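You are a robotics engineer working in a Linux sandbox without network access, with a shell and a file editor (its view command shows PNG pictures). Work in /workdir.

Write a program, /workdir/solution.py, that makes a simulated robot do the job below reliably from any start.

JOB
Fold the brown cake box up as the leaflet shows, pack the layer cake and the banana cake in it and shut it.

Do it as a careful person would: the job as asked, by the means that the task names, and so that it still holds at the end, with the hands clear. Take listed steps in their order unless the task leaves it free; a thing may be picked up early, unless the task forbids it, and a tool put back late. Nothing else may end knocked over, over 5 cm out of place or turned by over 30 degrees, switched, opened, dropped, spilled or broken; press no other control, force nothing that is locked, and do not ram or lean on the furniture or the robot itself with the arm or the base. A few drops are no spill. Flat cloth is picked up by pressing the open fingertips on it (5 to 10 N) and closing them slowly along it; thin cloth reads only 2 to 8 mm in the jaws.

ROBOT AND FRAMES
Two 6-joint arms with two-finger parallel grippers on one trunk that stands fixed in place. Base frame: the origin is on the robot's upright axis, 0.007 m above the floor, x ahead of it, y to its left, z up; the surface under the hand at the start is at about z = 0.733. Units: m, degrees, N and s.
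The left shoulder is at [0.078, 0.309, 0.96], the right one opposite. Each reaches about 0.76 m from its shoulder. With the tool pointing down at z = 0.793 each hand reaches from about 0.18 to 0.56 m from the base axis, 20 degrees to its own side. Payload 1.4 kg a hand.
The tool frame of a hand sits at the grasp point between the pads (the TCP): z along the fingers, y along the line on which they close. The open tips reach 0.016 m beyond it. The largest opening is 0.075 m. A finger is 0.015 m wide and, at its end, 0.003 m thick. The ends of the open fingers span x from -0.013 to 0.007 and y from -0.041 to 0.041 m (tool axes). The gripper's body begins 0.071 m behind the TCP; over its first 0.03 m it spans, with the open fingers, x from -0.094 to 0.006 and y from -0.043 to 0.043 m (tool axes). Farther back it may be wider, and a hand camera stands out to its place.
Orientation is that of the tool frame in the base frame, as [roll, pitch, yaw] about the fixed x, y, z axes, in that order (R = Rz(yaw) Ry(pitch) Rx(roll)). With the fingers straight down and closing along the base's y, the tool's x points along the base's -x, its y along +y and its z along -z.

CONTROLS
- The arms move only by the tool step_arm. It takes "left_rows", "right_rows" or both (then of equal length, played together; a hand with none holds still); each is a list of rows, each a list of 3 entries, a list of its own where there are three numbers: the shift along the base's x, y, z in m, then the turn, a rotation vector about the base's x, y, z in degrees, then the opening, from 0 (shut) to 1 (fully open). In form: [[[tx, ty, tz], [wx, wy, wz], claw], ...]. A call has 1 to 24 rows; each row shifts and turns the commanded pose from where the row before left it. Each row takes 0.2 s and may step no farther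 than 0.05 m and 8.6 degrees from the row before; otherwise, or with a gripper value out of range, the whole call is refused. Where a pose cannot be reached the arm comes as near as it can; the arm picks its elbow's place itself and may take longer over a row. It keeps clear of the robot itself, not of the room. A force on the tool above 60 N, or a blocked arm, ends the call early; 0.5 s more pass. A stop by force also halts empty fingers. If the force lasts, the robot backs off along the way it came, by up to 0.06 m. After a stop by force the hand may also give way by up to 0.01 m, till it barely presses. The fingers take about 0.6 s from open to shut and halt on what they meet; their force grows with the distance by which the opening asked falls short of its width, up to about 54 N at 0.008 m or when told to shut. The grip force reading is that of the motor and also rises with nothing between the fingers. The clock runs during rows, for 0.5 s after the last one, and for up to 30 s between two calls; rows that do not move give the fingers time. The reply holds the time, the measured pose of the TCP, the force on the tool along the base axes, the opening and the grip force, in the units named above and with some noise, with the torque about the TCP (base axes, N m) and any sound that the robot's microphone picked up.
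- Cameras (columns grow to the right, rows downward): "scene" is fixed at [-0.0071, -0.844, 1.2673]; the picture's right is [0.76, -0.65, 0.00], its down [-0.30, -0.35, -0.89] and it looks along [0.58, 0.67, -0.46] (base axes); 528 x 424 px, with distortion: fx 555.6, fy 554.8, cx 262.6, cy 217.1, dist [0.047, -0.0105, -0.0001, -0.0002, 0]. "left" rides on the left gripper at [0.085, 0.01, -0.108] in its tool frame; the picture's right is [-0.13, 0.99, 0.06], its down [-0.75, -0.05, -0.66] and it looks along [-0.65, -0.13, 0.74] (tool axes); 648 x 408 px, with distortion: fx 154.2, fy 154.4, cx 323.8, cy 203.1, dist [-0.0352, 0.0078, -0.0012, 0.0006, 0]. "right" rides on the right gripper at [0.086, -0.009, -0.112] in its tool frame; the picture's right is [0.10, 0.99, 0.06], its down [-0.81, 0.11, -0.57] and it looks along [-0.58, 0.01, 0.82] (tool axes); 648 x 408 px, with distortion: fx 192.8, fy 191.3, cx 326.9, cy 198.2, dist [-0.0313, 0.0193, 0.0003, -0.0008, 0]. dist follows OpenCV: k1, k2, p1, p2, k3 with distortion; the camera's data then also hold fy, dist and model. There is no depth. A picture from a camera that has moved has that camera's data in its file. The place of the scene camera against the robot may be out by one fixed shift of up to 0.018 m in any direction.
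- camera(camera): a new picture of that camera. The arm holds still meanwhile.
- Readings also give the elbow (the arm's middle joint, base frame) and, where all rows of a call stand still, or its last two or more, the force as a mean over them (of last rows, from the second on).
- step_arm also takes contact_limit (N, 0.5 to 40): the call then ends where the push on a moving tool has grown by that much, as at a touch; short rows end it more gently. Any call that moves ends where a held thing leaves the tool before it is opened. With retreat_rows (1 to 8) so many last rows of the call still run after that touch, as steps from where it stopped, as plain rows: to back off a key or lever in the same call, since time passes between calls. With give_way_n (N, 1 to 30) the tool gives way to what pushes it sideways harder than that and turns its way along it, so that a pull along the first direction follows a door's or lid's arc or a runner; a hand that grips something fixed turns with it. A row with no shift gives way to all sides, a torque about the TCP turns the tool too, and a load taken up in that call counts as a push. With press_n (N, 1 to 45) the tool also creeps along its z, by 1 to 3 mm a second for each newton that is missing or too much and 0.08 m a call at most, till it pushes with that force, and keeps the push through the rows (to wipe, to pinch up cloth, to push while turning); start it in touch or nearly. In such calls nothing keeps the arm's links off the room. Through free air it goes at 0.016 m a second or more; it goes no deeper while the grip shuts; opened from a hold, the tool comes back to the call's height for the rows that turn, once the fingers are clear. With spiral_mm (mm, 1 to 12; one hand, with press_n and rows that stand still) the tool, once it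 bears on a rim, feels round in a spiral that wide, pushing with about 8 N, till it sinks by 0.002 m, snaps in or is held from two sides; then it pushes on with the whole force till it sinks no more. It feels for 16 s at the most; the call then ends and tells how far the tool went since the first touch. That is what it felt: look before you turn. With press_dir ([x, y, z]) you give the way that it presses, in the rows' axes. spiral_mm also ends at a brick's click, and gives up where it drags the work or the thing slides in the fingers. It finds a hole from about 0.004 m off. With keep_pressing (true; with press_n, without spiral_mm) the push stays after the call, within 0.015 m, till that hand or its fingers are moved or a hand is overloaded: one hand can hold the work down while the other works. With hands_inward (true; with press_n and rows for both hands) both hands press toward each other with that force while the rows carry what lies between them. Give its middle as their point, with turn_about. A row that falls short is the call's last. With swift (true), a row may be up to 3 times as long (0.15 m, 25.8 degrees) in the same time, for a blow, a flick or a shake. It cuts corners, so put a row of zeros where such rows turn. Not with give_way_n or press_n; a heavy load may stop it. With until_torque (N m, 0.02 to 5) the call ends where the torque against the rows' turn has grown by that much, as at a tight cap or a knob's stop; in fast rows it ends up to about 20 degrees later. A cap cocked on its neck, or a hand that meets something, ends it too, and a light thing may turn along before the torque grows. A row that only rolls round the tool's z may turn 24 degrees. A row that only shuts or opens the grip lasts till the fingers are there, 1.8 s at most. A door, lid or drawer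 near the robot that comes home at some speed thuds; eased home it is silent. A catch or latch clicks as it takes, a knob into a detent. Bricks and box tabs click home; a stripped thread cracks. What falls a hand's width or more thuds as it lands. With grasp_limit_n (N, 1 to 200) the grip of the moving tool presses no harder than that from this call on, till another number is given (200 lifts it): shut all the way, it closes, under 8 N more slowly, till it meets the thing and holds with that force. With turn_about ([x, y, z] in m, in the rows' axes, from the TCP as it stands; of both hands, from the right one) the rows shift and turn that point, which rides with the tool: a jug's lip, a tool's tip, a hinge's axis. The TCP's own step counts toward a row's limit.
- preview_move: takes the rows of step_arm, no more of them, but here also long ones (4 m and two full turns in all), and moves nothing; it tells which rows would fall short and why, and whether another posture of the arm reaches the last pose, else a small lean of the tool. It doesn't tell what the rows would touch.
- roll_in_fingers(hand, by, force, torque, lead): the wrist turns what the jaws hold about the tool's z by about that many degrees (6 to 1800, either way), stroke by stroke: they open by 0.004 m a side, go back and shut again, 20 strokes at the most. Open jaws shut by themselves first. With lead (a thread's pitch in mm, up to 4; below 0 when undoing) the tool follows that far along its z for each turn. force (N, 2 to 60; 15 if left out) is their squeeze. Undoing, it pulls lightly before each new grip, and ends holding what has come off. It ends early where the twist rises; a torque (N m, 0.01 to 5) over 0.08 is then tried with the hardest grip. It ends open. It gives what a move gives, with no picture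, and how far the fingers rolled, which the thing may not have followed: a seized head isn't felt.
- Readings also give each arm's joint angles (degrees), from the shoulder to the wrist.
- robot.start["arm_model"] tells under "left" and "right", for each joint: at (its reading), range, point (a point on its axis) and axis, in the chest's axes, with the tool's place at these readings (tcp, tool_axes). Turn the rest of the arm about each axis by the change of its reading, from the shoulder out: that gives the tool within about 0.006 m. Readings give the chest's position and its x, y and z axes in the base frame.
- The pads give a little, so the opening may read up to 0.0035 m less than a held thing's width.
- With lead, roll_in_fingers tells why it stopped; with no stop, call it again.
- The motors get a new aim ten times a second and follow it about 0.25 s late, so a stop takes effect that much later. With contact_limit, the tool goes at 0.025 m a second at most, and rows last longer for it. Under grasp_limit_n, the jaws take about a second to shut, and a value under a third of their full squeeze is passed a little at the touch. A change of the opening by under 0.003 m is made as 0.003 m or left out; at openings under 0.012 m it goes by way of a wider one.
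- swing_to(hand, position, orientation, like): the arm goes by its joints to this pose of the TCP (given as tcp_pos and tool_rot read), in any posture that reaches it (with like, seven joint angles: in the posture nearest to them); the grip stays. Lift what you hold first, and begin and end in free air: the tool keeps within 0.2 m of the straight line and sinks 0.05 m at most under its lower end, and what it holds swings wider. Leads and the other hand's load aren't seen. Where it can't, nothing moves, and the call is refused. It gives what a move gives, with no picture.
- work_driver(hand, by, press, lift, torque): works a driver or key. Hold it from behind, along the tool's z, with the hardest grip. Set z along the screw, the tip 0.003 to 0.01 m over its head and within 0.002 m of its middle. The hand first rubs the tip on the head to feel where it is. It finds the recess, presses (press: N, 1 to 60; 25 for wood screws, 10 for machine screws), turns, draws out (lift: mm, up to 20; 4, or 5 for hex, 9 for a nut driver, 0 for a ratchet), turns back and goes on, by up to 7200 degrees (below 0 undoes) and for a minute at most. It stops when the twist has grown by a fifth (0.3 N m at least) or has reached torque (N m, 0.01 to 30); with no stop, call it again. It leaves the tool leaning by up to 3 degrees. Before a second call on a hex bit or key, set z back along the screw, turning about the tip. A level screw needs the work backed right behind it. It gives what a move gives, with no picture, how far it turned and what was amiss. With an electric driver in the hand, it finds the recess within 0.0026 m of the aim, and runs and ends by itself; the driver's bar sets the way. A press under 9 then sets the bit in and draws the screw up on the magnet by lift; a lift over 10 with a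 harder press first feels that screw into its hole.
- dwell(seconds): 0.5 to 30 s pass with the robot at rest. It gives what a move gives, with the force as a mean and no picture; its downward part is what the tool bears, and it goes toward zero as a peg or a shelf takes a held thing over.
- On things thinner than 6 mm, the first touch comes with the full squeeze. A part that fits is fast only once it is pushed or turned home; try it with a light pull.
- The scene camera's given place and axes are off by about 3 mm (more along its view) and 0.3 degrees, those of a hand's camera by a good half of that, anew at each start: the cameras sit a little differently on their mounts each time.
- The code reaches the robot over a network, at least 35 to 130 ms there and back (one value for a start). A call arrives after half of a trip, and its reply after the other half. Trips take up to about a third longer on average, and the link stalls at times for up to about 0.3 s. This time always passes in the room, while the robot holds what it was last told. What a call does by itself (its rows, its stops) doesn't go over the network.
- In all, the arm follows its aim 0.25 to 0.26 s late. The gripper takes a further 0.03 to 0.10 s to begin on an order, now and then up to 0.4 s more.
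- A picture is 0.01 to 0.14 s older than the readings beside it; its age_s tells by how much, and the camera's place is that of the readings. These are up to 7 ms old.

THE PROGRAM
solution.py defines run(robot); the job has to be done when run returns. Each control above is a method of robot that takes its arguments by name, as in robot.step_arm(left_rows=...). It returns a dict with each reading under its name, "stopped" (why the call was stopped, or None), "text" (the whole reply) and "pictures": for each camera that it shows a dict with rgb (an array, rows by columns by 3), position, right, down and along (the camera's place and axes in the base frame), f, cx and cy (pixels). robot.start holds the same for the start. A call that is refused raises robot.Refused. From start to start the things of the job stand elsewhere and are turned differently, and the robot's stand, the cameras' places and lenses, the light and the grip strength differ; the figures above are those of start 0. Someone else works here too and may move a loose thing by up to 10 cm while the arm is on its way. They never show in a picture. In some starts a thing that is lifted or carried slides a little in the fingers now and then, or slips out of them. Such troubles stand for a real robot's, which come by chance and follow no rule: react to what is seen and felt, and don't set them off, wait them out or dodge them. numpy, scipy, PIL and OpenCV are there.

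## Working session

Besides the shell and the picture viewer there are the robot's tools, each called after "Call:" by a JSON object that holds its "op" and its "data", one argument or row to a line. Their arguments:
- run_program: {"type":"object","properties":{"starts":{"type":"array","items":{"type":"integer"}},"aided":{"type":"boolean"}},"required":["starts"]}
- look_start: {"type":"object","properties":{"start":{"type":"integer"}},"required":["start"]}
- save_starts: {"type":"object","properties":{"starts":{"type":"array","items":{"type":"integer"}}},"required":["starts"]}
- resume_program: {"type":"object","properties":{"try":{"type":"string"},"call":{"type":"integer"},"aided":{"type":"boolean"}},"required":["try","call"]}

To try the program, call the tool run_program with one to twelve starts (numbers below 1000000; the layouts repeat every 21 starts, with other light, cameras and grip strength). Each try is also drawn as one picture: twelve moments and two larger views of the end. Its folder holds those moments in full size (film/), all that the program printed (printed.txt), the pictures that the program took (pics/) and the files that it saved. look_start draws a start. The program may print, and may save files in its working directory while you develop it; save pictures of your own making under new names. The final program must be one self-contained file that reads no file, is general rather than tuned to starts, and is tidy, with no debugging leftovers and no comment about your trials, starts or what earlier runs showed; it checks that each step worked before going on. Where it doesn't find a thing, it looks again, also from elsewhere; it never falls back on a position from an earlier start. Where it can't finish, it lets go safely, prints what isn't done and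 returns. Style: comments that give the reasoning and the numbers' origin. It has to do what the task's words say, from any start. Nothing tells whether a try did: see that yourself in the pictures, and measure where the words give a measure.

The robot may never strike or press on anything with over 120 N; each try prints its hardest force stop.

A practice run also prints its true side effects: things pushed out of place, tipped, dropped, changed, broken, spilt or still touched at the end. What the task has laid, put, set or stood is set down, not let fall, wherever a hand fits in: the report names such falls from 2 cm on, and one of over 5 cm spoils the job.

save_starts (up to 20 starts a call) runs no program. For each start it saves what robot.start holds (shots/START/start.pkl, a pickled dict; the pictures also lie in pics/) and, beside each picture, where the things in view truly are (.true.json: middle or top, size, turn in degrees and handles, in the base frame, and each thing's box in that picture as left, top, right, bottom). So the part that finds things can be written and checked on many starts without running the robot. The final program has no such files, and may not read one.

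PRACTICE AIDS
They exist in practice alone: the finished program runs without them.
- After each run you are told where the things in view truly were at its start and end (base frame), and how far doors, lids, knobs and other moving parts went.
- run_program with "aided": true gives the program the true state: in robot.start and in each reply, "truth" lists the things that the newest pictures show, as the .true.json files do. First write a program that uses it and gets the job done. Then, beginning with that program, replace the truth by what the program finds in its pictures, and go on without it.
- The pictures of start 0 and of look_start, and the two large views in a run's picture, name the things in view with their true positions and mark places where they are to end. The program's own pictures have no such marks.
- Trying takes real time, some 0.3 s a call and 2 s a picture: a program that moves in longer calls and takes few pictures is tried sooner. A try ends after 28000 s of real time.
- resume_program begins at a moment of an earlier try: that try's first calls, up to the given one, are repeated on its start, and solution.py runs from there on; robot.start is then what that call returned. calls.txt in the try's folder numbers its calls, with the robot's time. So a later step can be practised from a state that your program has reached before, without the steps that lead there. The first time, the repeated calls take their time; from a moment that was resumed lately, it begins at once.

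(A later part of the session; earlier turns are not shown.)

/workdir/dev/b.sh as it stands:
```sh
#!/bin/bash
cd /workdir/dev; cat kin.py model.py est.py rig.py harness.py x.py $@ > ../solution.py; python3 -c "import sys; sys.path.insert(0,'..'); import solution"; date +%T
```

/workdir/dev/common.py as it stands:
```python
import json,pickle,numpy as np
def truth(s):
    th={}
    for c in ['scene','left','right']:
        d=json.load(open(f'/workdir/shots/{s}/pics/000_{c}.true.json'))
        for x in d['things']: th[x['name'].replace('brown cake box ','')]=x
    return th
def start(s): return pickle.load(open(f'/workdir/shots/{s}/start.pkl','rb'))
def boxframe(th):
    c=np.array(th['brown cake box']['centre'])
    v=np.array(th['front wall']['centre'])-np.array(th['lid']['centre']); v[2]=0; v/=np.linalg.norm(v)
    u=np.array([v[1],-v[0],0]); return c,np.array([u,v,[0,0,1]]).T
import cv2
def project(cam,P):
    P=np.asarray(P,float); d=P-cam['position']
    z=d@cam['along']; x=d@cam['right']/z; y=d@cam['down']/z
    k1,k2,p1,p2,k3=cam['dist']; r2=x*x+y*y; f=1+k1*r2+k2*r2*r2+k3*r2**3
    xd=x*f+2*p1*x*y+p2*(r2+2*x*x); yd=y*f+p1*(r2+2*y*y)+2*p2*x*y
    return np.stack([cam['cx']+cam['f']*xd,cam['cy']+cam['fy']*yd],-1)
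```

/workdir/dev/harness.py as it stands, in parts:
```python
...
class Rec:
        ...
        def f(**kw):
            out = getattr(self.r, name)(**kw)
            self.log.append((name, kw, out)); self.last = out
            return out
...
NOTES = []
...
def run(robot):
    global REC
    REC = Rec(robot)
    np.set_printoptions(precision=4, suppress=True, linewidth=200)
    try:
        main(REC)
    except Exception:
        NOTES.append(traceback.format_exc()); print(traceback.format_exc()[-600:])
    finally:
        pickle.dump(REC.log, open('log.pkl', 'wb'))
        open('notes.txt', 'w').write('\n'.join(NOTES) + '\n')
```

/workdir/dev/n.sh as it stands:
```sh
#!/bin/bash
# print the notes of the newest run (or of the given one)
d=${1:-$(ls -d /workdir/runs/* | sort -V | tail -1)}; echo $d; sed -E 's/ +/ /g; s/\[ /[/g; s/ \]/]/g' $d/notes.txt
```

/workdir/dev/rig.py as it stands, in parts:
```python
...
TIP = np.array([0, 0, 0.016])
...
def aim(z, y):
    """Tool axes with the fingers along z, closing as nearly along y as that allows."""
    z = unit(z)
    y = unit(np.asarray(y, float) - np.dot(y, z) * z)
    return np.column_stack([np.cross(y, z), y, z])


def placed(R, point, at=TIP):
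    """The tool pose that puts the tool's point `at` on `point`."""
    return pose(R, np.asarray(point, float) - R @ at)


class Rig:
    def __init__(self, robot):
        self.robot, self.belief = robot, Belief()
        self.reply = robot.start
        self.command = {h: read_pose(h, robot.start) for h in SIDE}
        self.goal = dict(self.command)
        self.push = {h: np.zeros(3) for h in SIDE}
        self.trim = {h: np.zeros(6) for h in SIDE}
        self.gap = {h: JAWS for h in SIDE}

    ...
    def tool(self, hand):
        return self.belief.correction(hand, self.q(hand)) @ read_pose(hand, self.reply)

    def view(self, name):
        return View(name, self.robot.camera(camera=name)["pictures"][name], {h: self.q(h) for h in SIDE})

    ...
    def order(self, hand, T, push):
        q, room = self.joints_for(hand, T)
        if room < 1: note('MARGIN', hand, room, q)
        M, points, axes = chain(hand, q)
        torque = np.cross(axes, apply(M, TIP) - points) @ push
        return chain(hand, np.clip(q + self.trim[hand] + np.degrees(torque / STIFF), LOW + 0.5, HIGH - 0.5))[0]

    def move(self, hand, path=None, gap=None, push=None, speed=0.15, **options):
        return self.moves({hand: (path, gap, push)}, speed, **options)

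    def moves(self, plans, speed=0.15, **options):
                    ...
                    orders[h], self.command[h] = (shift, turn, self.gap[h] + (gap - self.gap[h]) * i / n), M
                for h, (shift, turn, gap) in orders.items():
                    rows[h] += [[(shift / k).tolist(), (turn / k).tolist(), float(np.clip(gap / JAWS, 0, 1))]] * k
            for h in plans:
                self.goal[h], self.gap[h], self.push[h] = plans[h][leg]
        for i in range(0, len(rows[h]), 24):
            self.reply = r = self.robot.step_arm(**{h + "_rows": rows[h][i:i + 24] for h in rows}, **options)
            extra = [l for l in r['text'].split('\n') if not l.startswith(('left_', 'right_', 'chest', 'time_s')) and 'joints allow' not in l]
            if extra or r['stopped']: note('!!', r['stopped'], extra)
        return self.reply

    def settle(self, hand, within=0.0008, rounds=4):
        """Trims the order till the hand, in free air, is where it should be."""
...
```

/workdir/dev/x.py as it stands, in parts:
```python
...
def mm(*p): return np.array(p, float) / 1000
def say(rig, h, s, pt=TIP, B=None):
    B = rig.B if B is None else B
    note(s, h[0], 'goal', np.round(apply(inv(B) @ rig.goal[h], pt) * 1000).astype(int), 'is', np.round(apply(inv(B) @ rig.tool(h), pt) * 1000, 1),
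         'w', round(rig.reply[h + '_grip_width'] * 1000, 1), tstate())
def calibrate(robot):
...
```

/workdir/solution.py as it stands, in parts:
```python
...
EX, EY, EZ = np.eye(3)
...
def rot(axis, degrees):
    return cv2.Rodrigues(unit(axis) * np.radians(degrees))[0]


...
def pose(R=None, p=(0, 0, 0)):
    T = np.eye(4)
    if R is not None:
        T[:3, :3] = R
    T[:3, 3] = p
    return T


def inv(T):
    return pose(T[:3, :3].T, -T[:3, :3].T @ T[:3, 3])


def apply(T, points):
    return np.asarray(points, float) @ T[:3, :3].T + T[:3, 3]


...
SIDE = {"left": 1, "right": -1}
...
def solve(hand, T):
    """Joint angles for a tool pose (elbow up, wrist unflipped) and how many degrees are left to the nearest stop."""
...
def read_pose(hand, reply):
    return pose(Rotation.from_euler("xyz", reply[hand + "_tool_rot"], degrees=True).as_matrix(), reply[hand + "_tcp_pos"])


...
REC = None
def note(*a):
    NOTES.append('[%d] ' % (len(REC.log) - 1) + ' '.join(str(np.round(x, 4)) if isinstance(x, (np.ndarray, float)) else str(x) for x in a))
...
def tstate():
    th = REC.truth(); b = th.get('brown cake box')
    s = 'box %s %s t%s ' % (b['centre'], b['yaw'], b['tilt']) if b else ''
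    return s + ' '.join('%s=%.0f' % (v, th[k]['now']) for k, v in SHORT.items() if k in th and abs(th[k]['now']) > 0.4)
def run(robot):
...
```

```bash
/workdir/dev/n.sh
```

```text
/workdir/runs/007_start4
[27] 165/182 88/96 203/226 158/178 73/78 109/121 151/158 128/133 156/166 55/67 126/135 116/125
[27] box [500.1 -178.5 744.8 0. 0. -5.7] true [497. -177. 749. 0. 0. -5.7]
[27] MARGIN right -2.4147 [26.9259 2.0813 155.4989 -8.1434 -1.2735 120.4147]
[27] MARGIN right -12.6242 [30.8857 4.2391 157.8147 -14.0705 2.9687 130.6242]
[30] touch l goal [-10 50 4] is [-8.4 50.8 8.] w 0.0 box [0.497, -0.177, 0.749] 174.0 t0 
[31] hold l goal [-10 50 4] is [-10.9 55.1 2.6] w 0.0 box [0.497, -0.177, 0.749] 174.0 t0 
[31] MARGIN right -12.2148 [33.1327 7.504 154.418 -10.7883 8.0799 130.2148]
[31] MARGIN right -12.0495 [35.2658 11.0972 150.7861 -7.4058 13.0418 130.0495]
[31] MARGIN right -12.1161 [37.265 14.9822 146.8943 -3.8373 17.836 130.1161]
[32] MARGIN right -12.0179 [37.165 16.9471 147.1114 -6.0599 17.7976 130.0179]
[32] MARGIN right -11.9201 [37.0654 18.955 147.2641 -8.2611 17.7594 129.9201]
[32] MARGIN right -11.8227 [36.9662 21.0009 147.3519 -10.4352 17.7212 129.8227]
[33] MARGIN right -11.8227 [36.9662 21.0009 147.3519 -10.4352 17.7212 129.8227]
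[34] MARGIN right -11.8227 [36.9662 21.0009 147.3519 -10.4352 17.7212 129.8227]
[35] MARGIN right -11.8227 [36.9662 21.0009 147.3519 -10.4352 17.7212 129.8227]
[36] MARGIN right -11.8227 [36.9662 21.0009 147.3519 -10.4352 17.7212 129.8227]
[37] settled r goal [-150 50 8] is [-157.6 49.6 3.4] w 0.0 box [0.497, -0.177, 0.749] 174.0 t0 
[37] MARGIN right -11.826 [36.9696 22.0984 147.4304 -11.6137 17.7225 129.826]
[38] down r goal [-150 50 4] is [-157.5 49.4 3.] w 0.0 box [0.497, -0.177, 0.749] 174.0 t0 
[38] MARGIN right -11.8276 [36.9712 22.6514 147.4625 -12.2001 17.7231 129.8276]
[39] down r goal [-150 50 2] is [-157.5 49.4 2.7] w 0.0 box [0.497, -0.177, 0.749] 174.0 t0 
[39] MARGIN right -11.8292 [36.9729 23.2072 147.4898 -12.7844 17.7237 129.8292]
[40] down r goal [-150 50 0] is [-157.4 49.4 2.6] w 0.0 box [0.497, -0.177, 0.749] 174.0 t0 
[42] MARGIN right -11.0676 [36.1955 23.6387 146.6813 -12.669 17.4227 129.0676]
[43] in r goal [-145 50 0] is [-156.7 49.3 2.9] w 0.0 box [0.497, -0.177, 0.749] 174.0 t0 
[43] MARGIN right -11.0676 [36.1955 23.6387 146.6813 -12.669 17.4227 129.0676]
[44] in r goal [-145 50 0] is [-156.4 49.3 2.9] w 0.0 box [0.497, -0.177, 0.749] 174.0 t0 
[44] MARGIN right -11.0676 [36.1955 23.6387 146.6813 -12.669 17.4227 129.0676]
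[45] in r goal [-145 50 0] is [-156.2 49.3 3.1] w 0.0 box [0.497, -0.177, 0.749] 174.0 t0 
[45] MARGIN right -11.0352 [36.1624 22.8375 146.6069 -11.8017 17.4098 129.0352]
[46] up r goal [-145 50 3] is [-156.1 49.2 3.] w 0.0 box [0.497, -0.177, 0.749] 174.0 t0 
[46] MARGIN right -11.022 [36.149 22.0871 146.5466 -10.993 17.4045 129.022]
[47] up r goal [-145 50 6] is [-140. 53. 10.8] w 0.0 box [0.497, -0.177, 0.749] 174.0 t0 
[47] MARGIN right -10.987 [36.1132 21.3586 146.4535 -10.1808 17.3906 128.987]
[48] up r goal [-145 50 9] is [-136.9 53.1 12.9] w 0.0 box [0.497, -0.177, 0.749] 174.0 t0 
[48] MARGIN right -10.9068 [36.031 20.4267 146.279 -9.0985 17.3586 128.9068]
[49] up r goal [-144 50 12] is [-136.1 53.2 16.7] w 0.0 box [0.497, -0.177, 0.749] 174.0 t0 
[49] MARGIN right -10.7537 [35.8743 19.3356 145.9823 -7.7587 17.2973 128.7537]
[50] up r goal [-143 50 17] is [-134.2 53.1 21.3] w 0.0 box [0.497, -0.177, 0.749] 174.0 t0 
[50] MARGIN right -10.5441 [35.6596 18.3381 145.6016 -6.4476 17.2132 128.5441]
[51] up r goal [-142 50 21] is [-133. 53.2 26.3] w 0.0 box [0.497, -0.177, 0.749] 174.0 t0 
[51] MARGIN right -9.969 [35.0691 16.6653 144.6076 -3.9668 16.9808 127.969]
[52] up r goal [-138 50 30] is [-130. 52.8 34.5] w 0.0 box [0.497, -0.177, 0.749] 174.0 t0 
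[52] MARGIN right -9.2146 [34.2921 15.4699 143.3418 -1.7498 16.6722 127.2146]
[53] up r goal [-132 50 37] is [-120.8 52.6 43.9] w 0.0 box [0.497, -0.177, 0.749] 174.0 t0 
[55] MARGIN right -9.2146 [34.2921 15.4699 143.3418 -1.7498 16.6722 127.2146]
[56] MARGIN right -12.1161 [37.265 14.9822 146.8943 -3.8373 17.836 130.1161]
[57] MARGIN right -12.0179 [37.165 16.9471 147.1114 -6.0599 17.7976 130.0179]
[57] MARGIN right -11.9201 [37.0654 18.955 147.2641 -8.2611 17.7594 129.9201]
[57] MARGIN right -11.8227 [36.9662 21.0009 147.3519 -10.4352 17.7212 129.8227]
[58] MARGIN right -11.8227 [36.9662 21.0009 147.3519 -10.4352 17.7212 129.8227]
[59] MARGIN right -11.8227 [36.9662 21.0009 147.3519 -10.4352 17.7212 129.8227]
[60] MARGIN right -11.8227 [36.9662 21.0009 147.3519 -10.4352 17.7212 129.8227]
[61] MARGIN right -11.8227 [36.9662 21.0009 147.3519 -10.4352 17.7212 129.8227]
[62] settled r goal [-150 50 8] is [-158. 49.7 3.3] w 0.0 box [0.497, -0.177, 0.749] 174.0 t0 
[62] MARGIN right -11.826 [36.9696 22.0984 147.4304 -11.6137 17.7225 129.826]
[63] down r goal [-150 50 4] is [-157.9 49.2 2.8] w 0.0 box [0.497, -0.177, 0.749] 174.0 t0 
[63] MARGIN right -11.8276 [36.9712 22.6514 147.4625 -12.2001 17.7231 129.8276]
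[64] down r goal [-150 50 2] is [-157.6 49. 2.8] w 0.0 box [0.497, -0.177, 0.749] 174.0 t0 
[64] MARGIN right -11.8292 [36.9729 23.2072 147.4898 -12.7844 17.7237 129.8292]
[65] down r goal [-150 50 0] is [-157.6 49. 2.7] w 0.0 box [0.497, -0.177, 0.749] 174.0 t0 
[67] MARGIN right -11.0676 [36.1955 23.6387 146.6813 -12.669 17.4227 129.0676]
[68] in r goal [-145 50 0] is [-156.6 48.9 2.6] w 0.0 box [0.497, -0.177, 0.749] 174.0 t0 
[68] MARGIN right -11.0676 [36.1955 23.6387 146.6813 -12.669 17.4227 129.0676]
[69] in r goal [-145 50 0] is [-139.6 56.5 10.5] w 0.0 box [0.497, -0.177, 0.749] 174.0 t0 
[69] MARGIN right -11.0676 [36.1955 23.6387 146.6813 -12.669 17.4227 129.0676]
[70] in r goal [-145 50 0] is [-115.1 59.7 23.1] w 0.0 box [0.497, -0.177, 0.749] 174.0 t0 
[70] MARGIN right -11.0352 [36.1624 22.8375 146.6069 -11.8017 17.4098 129.0352]
[71] up r goal [-145 50 3] is [-115.5 58.7 20.6] w 0.0 box [0.497, -0.177, 0.749] 174.0 t0 
[71] MARGIN right -11.022 [36.149 22.0871 146.5466 -10.993 17.4045 129.022]
[72] up r goal [-145 50 6] is [-115.7 58.2 23.2] w 0.0 box [0.497, -0.177, 0.749] 174.0 t0 
[72] MARGIN right -10.987 [36.1132 21.3586 146.4535 -10.1808 17.3906 128.987]
[73] up r goal [-145 50 9] is [-115.4 58.5 26.4] w 0.0 box [0.497, -0.177, 0.749] 174.0 t0 
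[73] MARGIN right -10.9068 [36.031 20.4267 146.279 -9.0985 17.3586 128.9068]
[74] up r goal [-144 50 12] is [-115.6 58. 29.5] w 0.0 box [0.497, -0.177, 0.749] 174.0 t0 
[74] MARGIN right -10.7537 [35.8743 19.3356 145.9823 -7.7587 17.2973 128.7537]
[75] up r goal [-143 50 17] is [-113. 58.2 34.] w 0.0 box [0.497, -0.177, 0.749] 174.0 t0 
[75] MARGIN right -10.5441 [35.6596 18.3381 145.6016 -6.4476 17.2132 128.5441]
[76] up r goal [-142 50 21] is [-113. 58.6 38.8] w 0.0 box [0.497, -0.177, 0.749] 174.0 t0 
[76] MARGIN right -9.969 [35.0691 16.6653 144.6076 -3.9668 16.9808 127.969]
[77] up r goal [-138 50 30] is [-107.7 56.7 47.4] w 0.0 box [0.497, -0.177, 0.749] 174.0 t0 
[77] MARGIN right -9.2146 [34.2921 15.4699 143.3418 -1.7498 16.6722 127.2146]
[78] up r goal [-132 50 37] is [-102.4 55.6 56.2] w 0.0 box [0.497, -0.177, 0.749] 174.0 t0 
[80] MARGIN right -9.2146 [34.2921 15.4699 143.3418 -1.7498 16.6722 127.2146]
[81] MARGIN right -11.2456 [38.8587 16.5106 150.6459 -14.8904 23.2728 129.2456]
[81] MARGIN right -13.0566 [43.938 20.6896 156.596 -29.2529 30.6425 131.0566]
[82] MARGIN right -12.9312 [43.8131 23.1617 156.5287 -31.7344 30.5754 130.9312]
[82] MARGIN right -12.8065 [43.6886 25.6477 156.3912 -34.1591 30.5084 130.8065]
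[82] MARGIN right -12.6824 [43.5646 28.1391 156.1842 -36.519 30.4416 130.6824]
[83] MARGIN right -12.6824 [43.5646 28.1391 156.1842 -36.519 30.4416 130.6824]
[84] MARGIN right -12.6824 [43.5646 28.1391 156.1842 -36.519 30.4416 130.6824]
[85] MARGIN right -12.6824 [43.5646 28.1391 156.1842 -36.519 30.4416 130.6824]
[86] MARGIN right -12.6824 [43.5646 28.1391 156.1842 -36.519 30.4416 130.6824]
[87] settled r goal [-150 50 9] is [-156.1 50.2 3.6] w 0.0 box [0.497, -0.177, 0.749] 174.0 t0 
[87] MARGIN right -12.6864 [43.5686 29.5581 156.0816 -37.8377 30.4438 130.6864]
[88] down r goal [-150 50 5] is [-155.9 50.2 3.3] w 0.0 box [0.497, -0.177, 0.749] 174.0 t0 
[88] MARGIN right -12.6884 [43.5706 30.268 156.0219 -38.4889 30.4449 130.6884]
[89] down r goal [-150 50 3] is [-155.4 50.6 3.3] w 0.0 box [0.497, -0.177, 0.749] 174.0 t0 
[89] MARGIN right -12.6905 [43.5727 30.9778 155.9566 -39.1346 30.4459 130.6905]
[90] down r goal [-150 50 1] is [-154.9 50.9 2.8] w 0.0 box [0.497, -0.177, 0.749] 174.0 t0 
[92] MARGIN right -11.7291 [42.6056 31.2212 155.3167 -39.2581 29.9206 129.7291]
[93] in r goal [-145 50 1] is [-141.7 53.3 5.1] w 0.0 box [0.497, -0.177, 0.749] 174.0 t0 
[93] MARGIN right -11.7291 [42.6056 31.2212 155.3167 -39.2581 29.9206 129.7291]
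[94] in r goal [-145 50 1] is [-140.9 53.5 5.1] w 0.0 box [0.497, -0.177, 0.749] 174.0 t0 
[94] MARGIN right -11.7291 [42.6056 31.2212 155.3167 -39.2581 29.9206 129.7291]
[95] in r goal [-145 50 1] is [-140.3 53.3 5.7] w 0.0 box [0.498, -0.177, 0.749] 174.0 t0 
[95] MARGIN right -11.6886 [42.5645 30.1831 155.3866 -38.3085 29.8981 129.6886]
[96] up r goal [-145 50 4] is [-140. 53.7 5.9] w 0.0 box [0.498, -0.177, 0.749] 174.0 t0 
[96] MARGIN right -11.6721 [42.5479 29.2112 155.4553 -37.4111 29.889 129.6721]
[97] up r goal [-145 50 7] is [-136.4 50.7 8.8] w 0.0 box [0.498, -0.177, 0.749] 174.0 t0 
[97] MARGIN right -11.6282 [42.5034 28.2517 155.4939 -36.5107 29.8646 129.6282]
[98] up r goal [-145 50 10] is [-129.4 54.8 17.5] w 0.0 box [0.498, -0.177, 0.749] 174.0 t0 
[98] MARGIN right -11.5275 [42.4014 26.9994 155.4985 -35.3129 29.8087 129.5275]
[99] up r goal [-144 50 14] is [-127.1 53.5 21.6] w 0.0 box [0.498, -0.177, 0.749] 174.0 t0 
[99] MARGIN right -11.3356 [42.2065 25.492 155.4294 -33.834 29.7016 129.3356]
[100] up r goal [-143 50 18] is [-126.9 53. 25.5] w 0.0 box [0.498, -0.177, 0.749] 174.0 t0 
[100] MARGIN right -11.0733 [41.9394 24.0668 155.2785 -32.3928 29.5545 129.0733]
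[101] up r goal [-142 50 23] is [-124.7 52.2 30.6] w 0.0 box [0.498, -0.177, 0.749] 174.0 t0 
[101] MARGIN right -10.3563 [41.205 21.5305 154.7424 -29.6905 29.147 128.3563]
[102] up r goal [-138 50 31] is [-120.3 50.6 39.8] w 0.0 box [0.498, -0.177, 0.749] 174.0 t0 
[102] MARGIN right -9.4222 [40.2386 19.5028 153.921 -27.3209 28.6048 127.4222]
[103] up r goal [-132 50 39] is [-114. 50.9 48.] w 0.0 box [0.498, -0.177, 0.749] 174.0 t0 
[105] MARGIN right -9.4222 [40.2386 19.5028 153.921 -27.3209 28.6048 127.4222]
[106] MARGIN right -11.9224 [42.8009 22.2601 155.8804 -30.7284 30.0273 129.9224]
[106] MARGIN right -14.7195 [45.5776 25.4691 157.4932 -34.0247 31.5113 132.7195]
[107] free r goal [-160 50 15] is [-168.2 46.3 3.9] w 0.0 box [0.498, -0.177, 0.749] 174.0 t0 
[110] MARGIN right -7.5549 [36.7891 23.0253 158.7926 -34.364 24.8237 125.5549]
[110] MARGIN right -0.5692 [27.8554 20.9104 158.4907 -32.2731 18.2607 118.5692]
[110] MARGIN right -0.1567 [27.3922 18.7827 157.8726 -29.6646 18.0056 118.1567]
[110] MARGIN right 0.3834 [26.7834 17.1041 156.9991 -27.2934 17.6688 117.6166]
[111] bend60 r goal [-112 0 36] is [-116.9 -4.2 27.] w 0.0 box [0.499, -0.177, 0.749] 175.0 t0 
[111] MARGIN right -1.7163 [29.1354 16.7023 159.8744 -29.0234 18.9607 119.7163]
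[111] MARGIN right -5.0186 [32.7539 18.2232 163.4902 -32.9104 20.8961 123.0186]
[112] free r goal [-160 0 15] is [-166. -3.7 5.4] w 0.0 box [0.499, -0.177, 0.749] 175.0 t0 
[113] MARGIN right -0.5692 [27.8554 20.9104 158.4907 -32.2731 18.2607 118.5692]
[113] MARGIN right -0.1567 [27.3922 18.7827 157.8726 -29.6646 18.0056 118.1567]
[113] MARGIN right 0.3834 [26.7834 17.1041 156.9991 -27.2934 17.6688 117.6166]
[114] bend90 r goal [-91 0 42] is [-93.9 -2.7 38.] w 0.0 box [0.499, -0.177, 0.749] 175.0 t0 
[114] MARGIN right -1.7163 [29.1354 16.7023 159.8744 -29.0234 18.9607 119.7163]
[114] MARGIN right -5.0186 [32.7539 18.2232 163.4902 -32.9104 20.8961 123.0186]
[115] free r goal [-160 0 15] is [-166.6 -1.9 6.3] w 0.0 box [0.499, -0.177, 0.749] 175.0 t0 
[116] MARGIN right -0.5692 [27.8554 20.9104 158.4907 -32.2731 18.2607 118.5692]
[116] MARGIN right -0.1567 [27.3922 18.7827 157.8726 -29.6646 18.0056 118.1567]
[116] MARGIN right 0.3834 [26.7834 17.1041 156.9991 -27.2934 17.6688 117.6166]
[117] bend110 r goal [-77 0 39] is [-80.8 -1.3 33.7] w 0.0 box [0.499, -0.177, 0.749] 175.0 t0 
[117] MARGIN right -1.7163 [29.1354 16.7023 159.8744 -29.0234 18.9607 119.7163]
[117] MARGIN right -5.0186 [32.7539 18.2232 163.4902 -32.9104 20.8961 123.0186]
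[118] free r goal [-160 0 15] is [-167.5 -1.9 5.1] w 0.0 box [0.499, -0.177, 0.749] 175.0 t0 
[119] MARGIN right -0.5692 [27.8554 20.9104 158.4907 -32.2731 18.2607 118.5692]
[119] MARGIN right -0.1567 [27.3922 18.7827 157.8726 -29.6646 18.0056 118.1567]
[119] MARGIN right 0.3834 [26.7834 17.1041 156.9991 -27.2934 17.6688 117.6166]
[120] bend130 r goal [-64 0 32] is [-69.1 -1.7 25.2] w 0.0 box [0.499, -0.177, 0.749] 175.0 t0 
[120] MARGIN right -1.7163 [29.1354 16.7023 159.8744 -29.0234 18.9607 119.7163]
[120] MARGIN right -5.0186 [32.7539 18.2232 163.4902 -32.9104 20.8961 123.0186]
[121] free r goal [-160 0 15] is [-165.9 -1.8 5.6] w 0.0 box [0.499, -0.177, 0.749] 175.0 t0 
[122] MARGIN right -0.5692 [27.8554 20.9104 158.4907 -32.2731 18.2607 118.5692]
[122] MARGIN right -0.1567 [27.3922 18.7827 157.8726 -29.6646 18.0056 118.1567]
[122] MARGIN right 0.3834 [26.7834 17.1041 156.9991 -27.2934 17.6688 117.6166]
[123] bend150 r goal [-55 0 21] is [-59.4 -2.5 13.] w 0.0 box [0.499, -0.177, 0.749] 175.0 t0 
[123] MARGIN right -1.7163 [29.1354 16.7023 159.8744 -29.0234 18.9607 119.7163]
[123] MARGIN right -5.0186 [32.7539 18.2232 163.4902 -32.9104 20.8961 123.0186]
[124] free r goal [-160 0 15] is [-166.7 -1.9 5.5] w 0.0 box [0.499, -0.177, 0.749] 175.0 t0 
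[126] box [0.499, -0.177, 0.749] 175.0 t0 
[127] box [0.499, -0.177, 0.749] 175.0 t0 
```

```bash
cd /workdir/dev; sed -i "s/        if room < 1: note('MARGIN', hand, room, q)/        if room < 0: raise RuntimeError('MARGIN %s %s' % (hand, np.round(q)))/" rig.py
cat > mock.py <<'EOF'
"""Kinematics-only stand-in for the robot, to catch unreachable poses and typos before a real try."""
import sys,os; sys.path.insert(0,'/workdir'); sys.path.insert(0,'/workdir/dev')
from common import *
import solution as S
class Mock:
    class Refused(Exception): pass
    def __init__(s,n):
        s.start=start(n); s.start['truth']=list(truth(n).values()); s.T={h:S.read_pose(h,s.start) for h in S.SIDE}; s.r=dict(s.start); s.r['text']=''
    def step_arm(s,**kw):
        r=dict(s.r)
        for h in S.SIDE:
            for t,w,g in kw.get(h+'_rows',[]):
                s.T[h]=S.pose(S.rot(w,np.linalg.norm(w))@s.T[h][:3,:3],s.T[h][:3,3]+t); r[h+'_grip_width']=g*0.075
            q=S.solve(h,s.T[h])[0]; k=-S.SIDE[h]
            r[h+'_joint angles']=[k*q[0],q[1],0,q[2],q[3],90+k*q[4],k*q[5]]; r[h+'_tcp_pos']=s.T[h][:3,3]
            r[h+'_tool_rot']=S.Rotation.from_matrix(s.T[h][:3,:3]).as_euler('xyz',degrees=True)
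        s.r=r; return r
    def dwell(s,**kw): return s.r
    def camera(s,camera):
        p=dict(s.start['pictures'][camera]); p['rgb']=p['rgb']*0
        return {'pictures':{camera:p},'truth':s.start['truth'],'text':'','stopped':None}
os.chdir('/tmp'); S.run(Mock(int(sys.argv[1]))); print('mock done',len(S.REC.log))
EOF
cat >> x.py <<'EOF'
def seq(rig, h, label, moves, pt, key):
    out = []
    for kw in moves:
        rig.move(h, **kw); p = apply(inv(rig.B) @ rig.tool(h), pt) * 1000; th = REC.truth()
        out.append('(%.1f %.0f %.1f)%s' % (*p, '%.0f' % th[key]['now'] if key in th else '?'))
    note(label, ' '.join(out), tstate())
EOF
cat > e3.py <<'EOF'
def main(robot):
    rig=calibrate(robot); B=rig.B; Z=np.zeros(3); V=50
    W=lambda R,p,at=TIP: B@placed(R,mm(*p),at)
    RL=aim([0.4,-0.8,-1],[1,0.3,0])
    R=aim([np.tan(np.radians(15)),0,-1],[-1,0,0]); pt=np.array([0,0.03,0.016])
    rig.move('right',W(R,(-170,V,60),pt),0.06)
    rig.move('left',W(RL,(-10,V,50)),0)
    rig.move('left',W(RL,(-10,V,4)),speed=0.05)
    rig.move('left',push=-14*EZ); say(rig,'left','hold')
    for F in (2,4,7):
        rig.move('right',W(R,(-152,V,30),pt))
        rig.move('right',W(R,(-149,V,7),pt),speed=0.05)
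        rig.settle('right')
        seq(rig,'right','down',[dict(path=W(R,(-149,V,z),pt)) for z in (2,0,-2)],pt,'right side')
        rig.view('right'); rig.view('scene')
        seq(rig,'right','in',[dict(path=W(R,(u,V,-2),pt),push=B[:3,0]*f) for u,f in ((-148,1),(-146,1.5),(-145,2),(-145,F))],pt,'right side')
        seq(rig,'right','up',[dict(path=W(R,(-91.4-53.4*np.cos(a),V,53.4*np.sin(a)),pt)) for a in np.radians((0,3,6,10,15,20,30,40))],pt,'right side')
        rig.view('right'); rig.view('scene')
        rig.move('right',push=Z)
        if robot.truth()['right side']['now']>15: break
    rig.move('right',[W(R,(-155,V,35),pt),W(R,(-165,V,25),pt)]); say(rig,'right','free',pt)
    rig.move('right',[W(R,(-165,V,70),pt),W(R,(-220,V,70),pt)])
    R=aim([0.8,0,-1],[-1,0,0]); pt=np.array([0,-0.003,0.016])
    rig.move('right',W(R,(-170,0,15),pt),0)
    rig.move('left',push=Z); rig.move('left',[W(RL,(-10,V,20)),W(RL,(10,70,20)),W(RL,(10,70,4))],speed=0.05); rig.move('left',push=-14*EZ)
    for a in [60,90,110,130,150]:
        p=lambda a:[-91.4-42*np.cos(np.radians(a)),0,42*np.sin(np.radians(a))]
        seq(rig,'right','bend',[dict(path=[W(R,p(b),pt) for b in range(20,a+1,10)]),dict(path=[W(R,p(b),pt) for b in range(a,49,-10)]+[W(R,(-160,0,15),pt)])],pt,'right side')
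        rig.view('scene')
    robot.dwell(seconds=10); note(tstate())
    robot.dwell(seconds=30); note(tstate())
EOF
./b.sh e3.py; python3 mock.py 4
```

```text
08:12:26
mock done 121
```

Call:
{"op": "run_program", "data": {
  "starts": [4],
  "aided": true
}}

```text
start 4: the program ran to its end; ended at 178 s after 132 calls; force stops 0; side effects: none; picture: runs/008_start4/film.png
truly, at the start (base frame, m): brown cake box middle [0.497, -0.177, 0.749], turned 174.0 degrees; layer cake middle [0.594, 0.111, 0.763], turned -118.0 degrees; brown cake box inside top [0.497, -0.178, 0.75], turned 174.0 degrees; banana cake middle [0.424, 0.081, 0.763], turned 56.0 degrees; brown cake box right side middle [0.38, -0.165, 0.749], turned to 0.0 degrees (shut 90.0, open 0.0); brown cake box right back ear middle [0.369, -0.272, 0.749], turned to 0.0 degrees (shut 90.0, open 0.0); brown cake box right front ear middle [0.39, -0.058, 0.749], turned to -0.0 degrees (shut 90.0, open 0.0); brown cake box back wall middle [0.487, -0.284, 0.749], turned to -0.0 degrees (shut 90.0, open 0.0); brown cake box right lid wing middle [0.369, -0.38, 0.749], turned to 0.0 degrees (shut 90.0, open 0.0); brown cake box front wall middle [0.508, -0.069, 0.749], turned to -0.0 degrees (shut 90.0, open 0.0); brown cake box wall top middle [0.511, -0.039, 0.749], turned to -0.0 degrees (shut 90.0, open 0.0); brown cake box lid middle [0.477, -0.387, 0.749], turned to 0.0 degrees (shut 90.0, open 0.0); brown cake box inner wall middle [0.514, -0.01, 0.749], turned to -0.0 degrees (shut 90.0, open 0.0); brown cake box left side middle [0.615, -0.188, 0.749], turned to 0.0 degrees (shut 90.0, open 0.0); brown cake box left back ear middle [0.604, -0.295, 0.749], turned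 to 0.0 degrees (shut 90.0, open 0.0); brown cake box left front ear middle [0.625, -0.081, 0.749], turned to -0.0 degrees (shut 90.0, open 0.0)
truly, at the end (base frame, m): brown cake box middle [0.497, -0.177, 0.749], turned 174.0 degrees; layer cake middle [0.594, 0.111, 0.763], turned -118.0 degrees; brown cake box inside top [0.497, -0.178, 0.75], turned 174.0 degrees; banana cake middle [0.424, 0.081, 0.763], turned 56.0 degrees; brown cake box inner wall middle [0.514, -0.01, 0.749], turned to -0.0 degrees (shut 90.0, open 0.0); brown cake box wall top middle [0.511, -0.039, 0.749], turned to -0.0 degrees (shut 90.0, open 0.0); brown cake box front wall middle [0.508, -0.069, 0.749], turned to -0.0 degrees (shut 90.0, open 0.0); brown cake box right front ear middle [0.39, -0.058, 0.749], turned to -0.0 degrees (shut 90.0, open 0.0); brown cake box right side middle [0.38, -0.165, 0.749], turned to 0.0 degrees (shut 90.0, open 0.0); brown cake box left front ear middle [0.625, -0.081, 0.749], turned to -0.0 degrees (shut 90.0, open 0.0); brown cake box right back ear middle [0.369, -0.272, 0.749], turned to 0.0 degrees (shut 90.0, open 0.0); brown cake box left side middle [0.615, -0.188, 0.749], turned to 0.0 degrees (shut 90.0, open 0.0); brown cake box back wall middle [0.487, -0.284, 0.749], turned to -0.0 degrees (shut 90.0, open 0.0); brown cake box right lid wing middle [0.369, -0.38, 0.749], turned to 0.0 degrees (shut 90.0, open 0.0); brown cake box left back ear middle [0.604, -0.295, 0.749], turned to 0.0 degrees (shut 90.0, open 0.0); brown cake box lid middle [0.477, -0.387, 0.749], turned to 0.0 degrees (shut 90.0, open 0.0)
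truly, parts that move: brown cake box right side turns from 90 (shut) to 0 (open) degrees: 0 at the start, 0 to 0 on the way, 0 at the end; brown cake box right back ear turns from 90 (shut) to 0 (open) degrees: 0 at the start, 0 to 0 on the way, 0 at the end; brown cake box right front ear turns from 90 (shut) to 0 (open) degrees: -0 at the start, -0 to -0 on the way, -0 at the end; brown cake box back wall turns from 90 (shut) to 0 (open) degrees: -0 at the start, -0 to -0 on the way, -0 at the end; brown cake box right lid wing turns from 90 (shut) to 0 (open) degrees: 0 at the start, 0 to 0 on the way, 0 at the end; brown cake box front wall turns from 90 (shut) to 0 (open) degrees: -0 at the start, -0 to -0 on the way, -0 at the end; brown cake box wall top turns from 90 (shut) to 0 (open) degrees: -0 at the start, -0 to -0 on the way, -0 at the end; brown cake box lid turns from 90 (shut) to 0 (open) degrees: 0 at the start, 0 to 0 on the way, 0 at the end
```

```bash
/workdir/dev/n.sh
```

```text
/workdir/runs/008_start4
[27] 165/182 89/95 196/226 156/180 67/72 101/122 151/160 128/137 157/165 64/73 129/136 166/173
[27] box [500.3 -178.2 744.2 0. 0. -5.6] true [497. -177. 749. 0. 0. -5.7]
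[29] !! None ['left hand out of reach, approached as far as the arm can: row 9 (row 9: the arm would meet the other arm; short by 0.005 m and 1.0 degrees)']
[30] !! None ['left hand out of reach, approached as far as the arm can: row 1 (row 1: the arm would meet the other arm; short by 0.009 m and 0.0 degrees)']
[31] !! None ['left hand out of reach, approached as far as the arm can: row 1 (row 1: the arm would meet the other arm; short by 0.041 m and 7.0 degrees)']
[31] hold l goal [-10 50 4] is [-71.5 150.6 80.8] w 0.0 box [0.497, -0.177, 0.749] 174.0 t0 
[32] !! None ['right hand out of reach, approached as far as the arm can: row 1 (row 1: the arm would meet the other arm; short by 0.013 m and 0.0 degrees)']
[33] !! None ['right hand out of reach, approached as far as the arm can: row 1 (row 1: the arm would meet the other arm; short by 0.007 m and 0.0 degrees)']
[34] !! None ['right hand out of reach, approached as far as the arm can: row 1 (row 1: the arm would meet the other arm; short by 0.02 m and 0.0 degrees)']
[35] !! None ['right hand out of reach, approached as far as the arm can: row 1 (row 1: the arm would meet the other arm; short by 0.003 m and 1.0 degrees)']
[36] !! None ['right hand out of reach, approached as far as the arm can: row 1 (row 1: the arm would meet the other arm; short by 0.004 m and 1.0 degrees)']
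[37] !! None ['right hand out of reach, approached as far as the arm can: row 1 (row 1: the arm would meet the other arm; short by 0.004 m and 1.0 degrees)']
[38] !! None ['right hand out of reach, approached as far as the arm can: row 1 (row 1: the arm would meet the other arm; short by 0.004 m and 0.0 degrees)']
[40] down (-168.6 51 56.5)0 (-167.9 51 55.7)0 (-168.1 51 53.4)0 box [0.497, -0.177, 0.749] 174.0 t0 
[43] !! None ['right hand out of reach, approached as far as the arm can: row 1 (row 1: the arm would meet the other arm; short by 0.008 m and 2.0 degrees)']
[44] !! None ['right hand out of reach, approached as far as the arm can: row 1 (row 1: the arm would meet the other arm; short by 0.006 m and 1.0 degrees)']
[45] !! None ['right hand out of reach, approached as far as the arm can: row 1 (row 1: the arm would meet the other arm; short by 0.005 m and 1.0 degrees)']
[46] in (-168.1 51 53.5)0 (-168.1 51 53.5)0 (-168.1 51 53.5)0 (-168.1 51 53.5)0 box [0.497, -0.177, 0.749] 174.0 t0 
[51] !! None ['right hand out of reach, approached as far as the arm can: row 1 (row 1: the arm would meet the other arm; short by 0.005 m and 0.0 degrees)']
[52] !! None ['right hand out of reach, approached as far as the arm can: row 1 (row 1: the arm would meet the other arm; short by 0.005 m and 0.0 degrees)']
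[53] !! None ['right hand out of reach, approached as far as the arm can: row 1 (row 1: the arm would meet the other arm; short by 0.01 m and 0.0 degrees)']
[54] !! None ['right hand out of reach, approached as far as the arm can: row 1 (row 1: the arm would meet the other arm; short by 0.01 m and 0.0 degrees)']
[54] up (-168.1 51 53.6)0 (-168.3 49 53.6)0 (-169.5 49 54.7)0 (-168.6 49 57.3)0 (-168.8 49 57.0)0 (-168.8 49 57.0)0 (-168.8 49 57.0)0 (-168.8 49 57.0)0 box [0.497, -0.177, 0.749] 174.0 t0 
[66] down (-192.8 51 28.3)0 (-193.0 51 26.0)0 (-192.8 52 24.6)0 box [0.497, -0.177, 0.749] 174.0 t0 
[72] in (-185.8 50 24.8)0 (-181.3 51 26.3)0 (-177.0 53 27.9)0 (-164.4 54 29.9)0 box [0.497, -0.177, 0.749] 174.0 t0 
[76] !! None ['right hand out of reach, approached as far as the arm can: row 1 (row 1: the arm would meet the other arm; short by 0.004 m and 0.0 degrees)']
[77] !! None ['right hand out of reach, approached as far as the arm can: row 1 (row 1: the arm would meet the other arm; short by 0.005 m and 0.0 degrees)']
[78] !! None ['right hand out of reach, approached as far as the arm can: row 1 (row 1: the arm would meet the other arm; short by 0.005 m and 0.0 degrees)']
[79] !! None ['right hand out of reach, approached as far as the arm can: row 1 (row 1: the arm would meet the other arm; short by 0.009 m and 0.0 degrees)']
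[80] !! None ['right hand out of reach, approached as far as the arm can: row 1 (row 1: the arm would meet the other arm; short by 0.009 m and 0.0 degrees)']
[80] up (-163.6 53 30.2)0 (-163.6 53 30.2)0 (-163.6 53 30.2)0 (-163.6 53 30.2)0 (-163.6 53 30.2)0 (-163.6 53 30.2)0 (-163.6 53 30.2)0 (-163.6 53 30.2)0 box [0.497, -0.177, 0.749] 174.0 t0 
[92] down (-206.1 50 2.6)0 (-206.2 51 2.4)0 (-206.1 50 2.3)0 box [0.497, -0.177, 0.749] 174.0 t0 
[98] !! None ['right hand out of reach, approached as far as the arm can: row 1 (row 1: the arm would meet the other arm; short by 0.018 m and 4.0 degrees)']
[98] in (-204.6 50 2.5)0 (-204.3 49 2.5)0 (-204.0 49 2.7)0 (-203.2 50 2.9)0 box [0.497, -0.177, 0.749] 174.0 t0 
[106] up (-203.3 50 3.0)0 (-203.2 50 3.2)0 (-191.2 49 3.7)0 (-188.5 51 3.9)0 (-184.4 53 8.3)0 (-182.9 55 13.6)0 (-178.6 54 22.5)0 (-172.6 52 29.3)0 box [0.497, -0.177, 0.749] 174.0 t0 
[110] free r goal [-165 50 25] is [-248.6 42. 8.1] w 60.4 box [0.497, -0.177, 0.749] 174.0 t0 
[112] !! None ["right hand out of reach, approached as far as the arm can: row 1 (row 1: the arm would meet the robot's body; short by 0.015 m and 4.0 degrees)"]
[117] bend (-210.9 41 74.6)0 (-259.8 43 53.3)0 box [0.497, -0.177, 0.749] 174.0 t0 
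[120] bend (-189.1 41 82.6)0 (-261.3 42 53.0)0 box [0.497, -0.177, 0.749] 174.0 t0 
[123] bend (-176.8 37 78.8)0 (-262.1 42 52.4)0 box [0.497, -0.177, 0.749] 174.0 t0 
[126] bend (-165.4 35 72.8)0 (-261.4 42 53.4)0 box [0.497, -0.177, 0.749] 174.0 t0 
[129] bend (-156.2 35 61.0)0 (-260.5 43 52.5)0 box [0.497, -0.177, 0.749] 174.0 t0 
[131] box [0.497, -0.177, 0.749] 174.0 t0 
[132] box [0.497, -0.177, 0.749] 174.0 t0 
```

```bash
cd /workdir/dev; python3 - <<'EOF'
s=open('rig.py').read()
s=s.replace("if extra or r['stopped']: note('!!', r['stopped'], extra)","if extra or r['stopped']: note('!!', r['stopped'], extra)\n            if r['stopped'] or 'out of reach' in r['text']: raise RuntimeError('anomaly')")
s=s.replace("apply(M, TIP) - points","apply(M, self.contact[hand]) - points")
s=s.replace("        self.trim = {","        self.contact = {h: TIP for h in SIDE}\n        self.trim = {")
open('rig.py','w').write(s)
s=open('harness.py').read()
s=s.replace("NOTES.append(traceback.format_exc()); print(traceback.format_exc()[-600:])","import sys; e = sys.exc_info(); note('EXC', repr(e[1]), ' < '.join('%s:%d' % (f.name, f.lineno) for f in traceback.extract_tb(e[2])[:0:-1])); print(NOTES[-1])")
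open('harness.py','w').write(s)
EOF
cat > e3.py <<'EOF'
def main(robot):
    rig=calibrate(robot); B=rig.B; Z=np.zeros(3); V=-20; K='right side'; h='right'
    W=lambda R,p,at=TIP: B@placed(R,mm(*p),at)
    Rt=lambda t: aim([np.sin(np.radians(t)),0,-np.cos(np.radians(t))],[-1,0,0])
    fa=lambda g: mm(0,-g/2,16); fb=lambda g: mm(0,g/2,16)
    for F in (5,10):
        rig.move(h,W(Rt(2.3),(-149,V,40),fb(75)),0.075)
        rig.move(h,W(Rt(2.3),(-149,V,5),fb(75)),speed=0.05); rig.settle(h)
        seq(rig,h,'down',[dict(path=W(Rt(2.3),(-149,V,0),fb(75))),dict(push=-F*EZ)],fb(75),K)
        rig.view('right'); rig.view('scene')
        rig.move(h,gap=0.069); say(rig,h,'shut',fb(69))
        rig.contact[h]=fa(69)
        out=[]
        for phi,g in ((0,69),(5,69),(10,66),(15,66),(20,63),(30,63),(40,60),(50,57),(60,57)):
            c,s=53.4*np.cos(np.radians(phi)),53.4*np.sin(np.radians(phi))
            rig.move(h,W(Rt(-np.degrees(np.arcsin((s-3)/g))),(-91.4-c,V,s),fb(g)),g/1000)
            out.append('%d:%.0f w%.1f a%s'%(phi,robot.truth()[K]['now'],rig.reply[h+'_grip_width']*1000,np.round(apply(inv(B)@rig.tool(h),fa(g))*1000)[[0,2]]))
        note(*out,tstate())
        rig.view('right'); rig.view('scene')
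        rig.move(h,push=Z); rig.contact[h]=TIP; say(rig,h,'relax')
        rig.move(h,rig.goal[h]@pose(None,mm(0,9,-3)),gap=0.075); say(rig,h,'open')
        rig.move(h,rig.goal[h]@pose(None,mm(0,0,-60))); say(rig,h,'away')
        if robot.truth()[K]['now']>15: break
    rig.move(h,W(Rt(0),(-170,V,80)),0)
    R=Rt(35); pt=np.array([0,-0.003,0.016])
    rig.move('right',W(R,(-165,V,12),pt),0)
    RL=aim([0.6,-1.0,-1],[1,0.3,0])
    rig.move('left',W(RL,(40,60,70)),0); rig.move('left',W(RL,(40,60,4)),speed=0.05); rig.move('left',push=-10*EZ)
    for a in [60,90,110,130,150]:
        p=lambda a:[-91.4-42*np.cos(np.radians(a)),V-20,42*np.sin(np.radians(a))]
        seq(rig,'right','bend',[dict(path=[W(R,p(b),pt) for b in range(10,a+1,10)]),dict(path=[W(R,p(b),pt) for b in range(a,29,-10)]+[W(R,(-160,V-20,12),pt)])],pt,'right side')
        rig.view('scene')
    robot.dwell(seconds=10); note(tstate())
    robot.dwell(seconds=30); note(tstate())
EOF
./b.sh e3.py; python3 mock.py 4
```

```text
08:15:15
[41] EXC RuntimeError('MARGIN right [ 18.  70.  52.  93. -16. -70.]') order:374 < moves:399 < move:380 < main:518
mock done 42
```

Call:
{"op": "run_program", "data": {
  "starts": [4],
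  "aided": true
}}

```text
start 4: the program ran to its end; ended at 56 s after 45 calls; force stops 0; side effects: order box is still touched; picture: runs/009_start4/film.png
truly, at the start (base frame, m): brown cake box middle [0.497, -0.177, 0.749], turned 174.0 degrees; layer cake middle [0.594, 0.111, 0.763], turned -118.0 degrees; brown cake box inside top [0.497, -0.178, 0.75], turned 174.0 degrees; banana cake middle [0.424, 0.081, 0.763], turned 56.0 degrees; brown cake box right side middle [0.38, -0.165, 0.749], turned to 0.0 degrees (shut 90.0, open 0.0); brown cake box right back ear middle [0.369, -0.272, 0.749], turned to 0.0 degrees (shut 90.0, open 0.0); brown cake box right front ear middle [0.39, -0.058, 0.749], turned to -0.0 degrees (shut 90.0, open 0.0); brown cake box back wall middle [0.487, -0.284, 0.749], turned to -0.0 degrees (shut 90.0, open 0.0); brown cake box right lid wing middle [0.369, -0.38, 0.749], turned to 0.0 degrees (shut 90.0, open 0.0); brown cake box front wall middle [0.508, -0.069, 0.749], turned to -0.0 degrees (shut 90.0, open 0.0); brown cake box wall top middle [0.511, -0.039, 0.749], turned to -0.0 degrees (shut 90.0, open 0.0); brown cake box lid middle [0.477, -0.387, 0.749], turned to 0.0 degrees (shut 90.0, open 0.0); brown cake box inner wall middle [0.514, -0.01, 0.749], turned to -0.0 degrees (shut 90.0, open 0.0); brown cake box left side middle [0.615, -0.188, 0.749], turned to 0.0 degrees (shut 90.0, open 0.0); brown cake box left back ear middle [0.604, -0.295, 0.749], turned to 0.0 degrees (shut 90.0, open 0.0); brown cake box left front ear middle [0.625, -0.081, 0.749], turned to -0.0 degrees (shut 90.0, open 0.0)
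truly, at the end (base frame, m): brown cake box middle [0.496, -0.176, 0.749], turned 175.0 degrees; layer cake middle [0.594, 0.111, 0.763], turned -118.0 degrees; brown cake box inside top [0.496, -0.178, 0.75], turned 175.0 degrees; banana cake middle [0.424, 0.081, 0.763], turned 56.0 degrees; brown cake box right side middle [0.378, -0.165, 0.749], turned to 0.0 degrees (shut 90.0, open 0.0); brown cake box right back ear middle [0.368, -0.272, 0.749], turned to 0.0 degrees (shut 90.0, open 0.0); brown cake box right front ear middle [0.389, -0.058, 0.749], turned to 0.0 degrees (shut 90.0, open 0.0); brown cake box back wall middle [0.485, -0.284, 0.749], turned to 0.0 degrees (shut 90.0, open 0.0); brown cake box front wall middle [0.506, -0.069, 0.749], turned to 0.0 degrees (shut 90.0, open 0.0); brown cake box wall top middle [0.509, -0.039, 0.749], turned to -0.0 degrees (shut 90.0, open 0.0); brown cake box right lid wing middle [0.368, -0.38, 0.749], turned to 0.0 degrees (shut 90.0, open 0.0); brown cake box inner wall middle [0.512, -0.01, 0.749], turned to -0.0 degrees (shut 90.0, open 0.0); brown cake box lid middle [0.476, -0.387, 0.749], turned to -0.0 degrees (shut 90.0, open 0.0); brown cake box left side middle [0.613, -0.188, 0.749], turned to -0.0 degrees (shut 90.0, open 0.0); brown cake box left back ear middle [0.603, -0.295, 0.749], turned to 0.0 degrees (shut 90.0, open 0.0); brown cake box left front ear middle [0.623, -0.081, 0.749], turned to 0.0 degrees (shut 90.0, open 0.0)
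truly, parts that move: brown cake box right side turns from 90 (shut) to 0 (open) degrees: 0 at the start, 0 to 0 on the way, 0 at the end; brown cake box right back ear turns from 90 (shut) to 0 (open) degrees: 0 at the start, 0 to 0 on the way, 0 at the end; brown cake box right front ear turns from 90 (shut) to 0 (open) degrees: -0 at the start, -0 to -0 on the way, 0 at the end; brown cake box back wall turns from 90 (shut) to 0 (open) degrees: -0 at the start, -0 to -0 on the way, 0 at the end; brown cake box right lid wing turns from 90 (shut) to 0 (open) degrees: 0 at the start, 0 to 0 on the way, 0 at the end; brown cake box front wall turns from 90 (shut) to 0 (open) degrees: -0 at the start, -0 to -0 on the way, 0 at the end; brown cake box wall top turns from 90 (shut) to 0 (open) degrees: -0 at the start, -0 to -0 on the way, -0 at the end; brown cake box lid turns from 90 (shut) to 0 (open) degrees: 0 at the start, 0 to 0 on the way, -0 at the end
[45] EXC RuntimeError('MARGIN right [ 17.  71.  50.  95. -16. -70.]') order:374 < moves:399 < move:380 < main:518
```

```bash
/workdir/dev/n.sh
```

```text
/workdir/runs/009_start4
[27] 165/182 89/95 196/226 152/176 68/72 108/123 152/159 126/135 155/168 75/87 129/136 122/129
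[27] box [500. -178.1 744.4 0. 0. -5.6] true [497. -177. 749. 0. 0. -5.7]
[35] down (-149.4 -20 2.2)0 (-150.2 -19 0.9)0 box [0.497, -0.177, 0.749] 174.0 t0 
[38] shut r goal [-146 -20 0] is [-147.8 -18.8 1.] w 68.8 box [0.497, -0.177, 0.749] 174.0 t0 
[45] EXC RuntimeError('MARGIN right [17. 71. 50. 95. -16. -70.]') order:374 < moves:399 < move:380 < main:518
```

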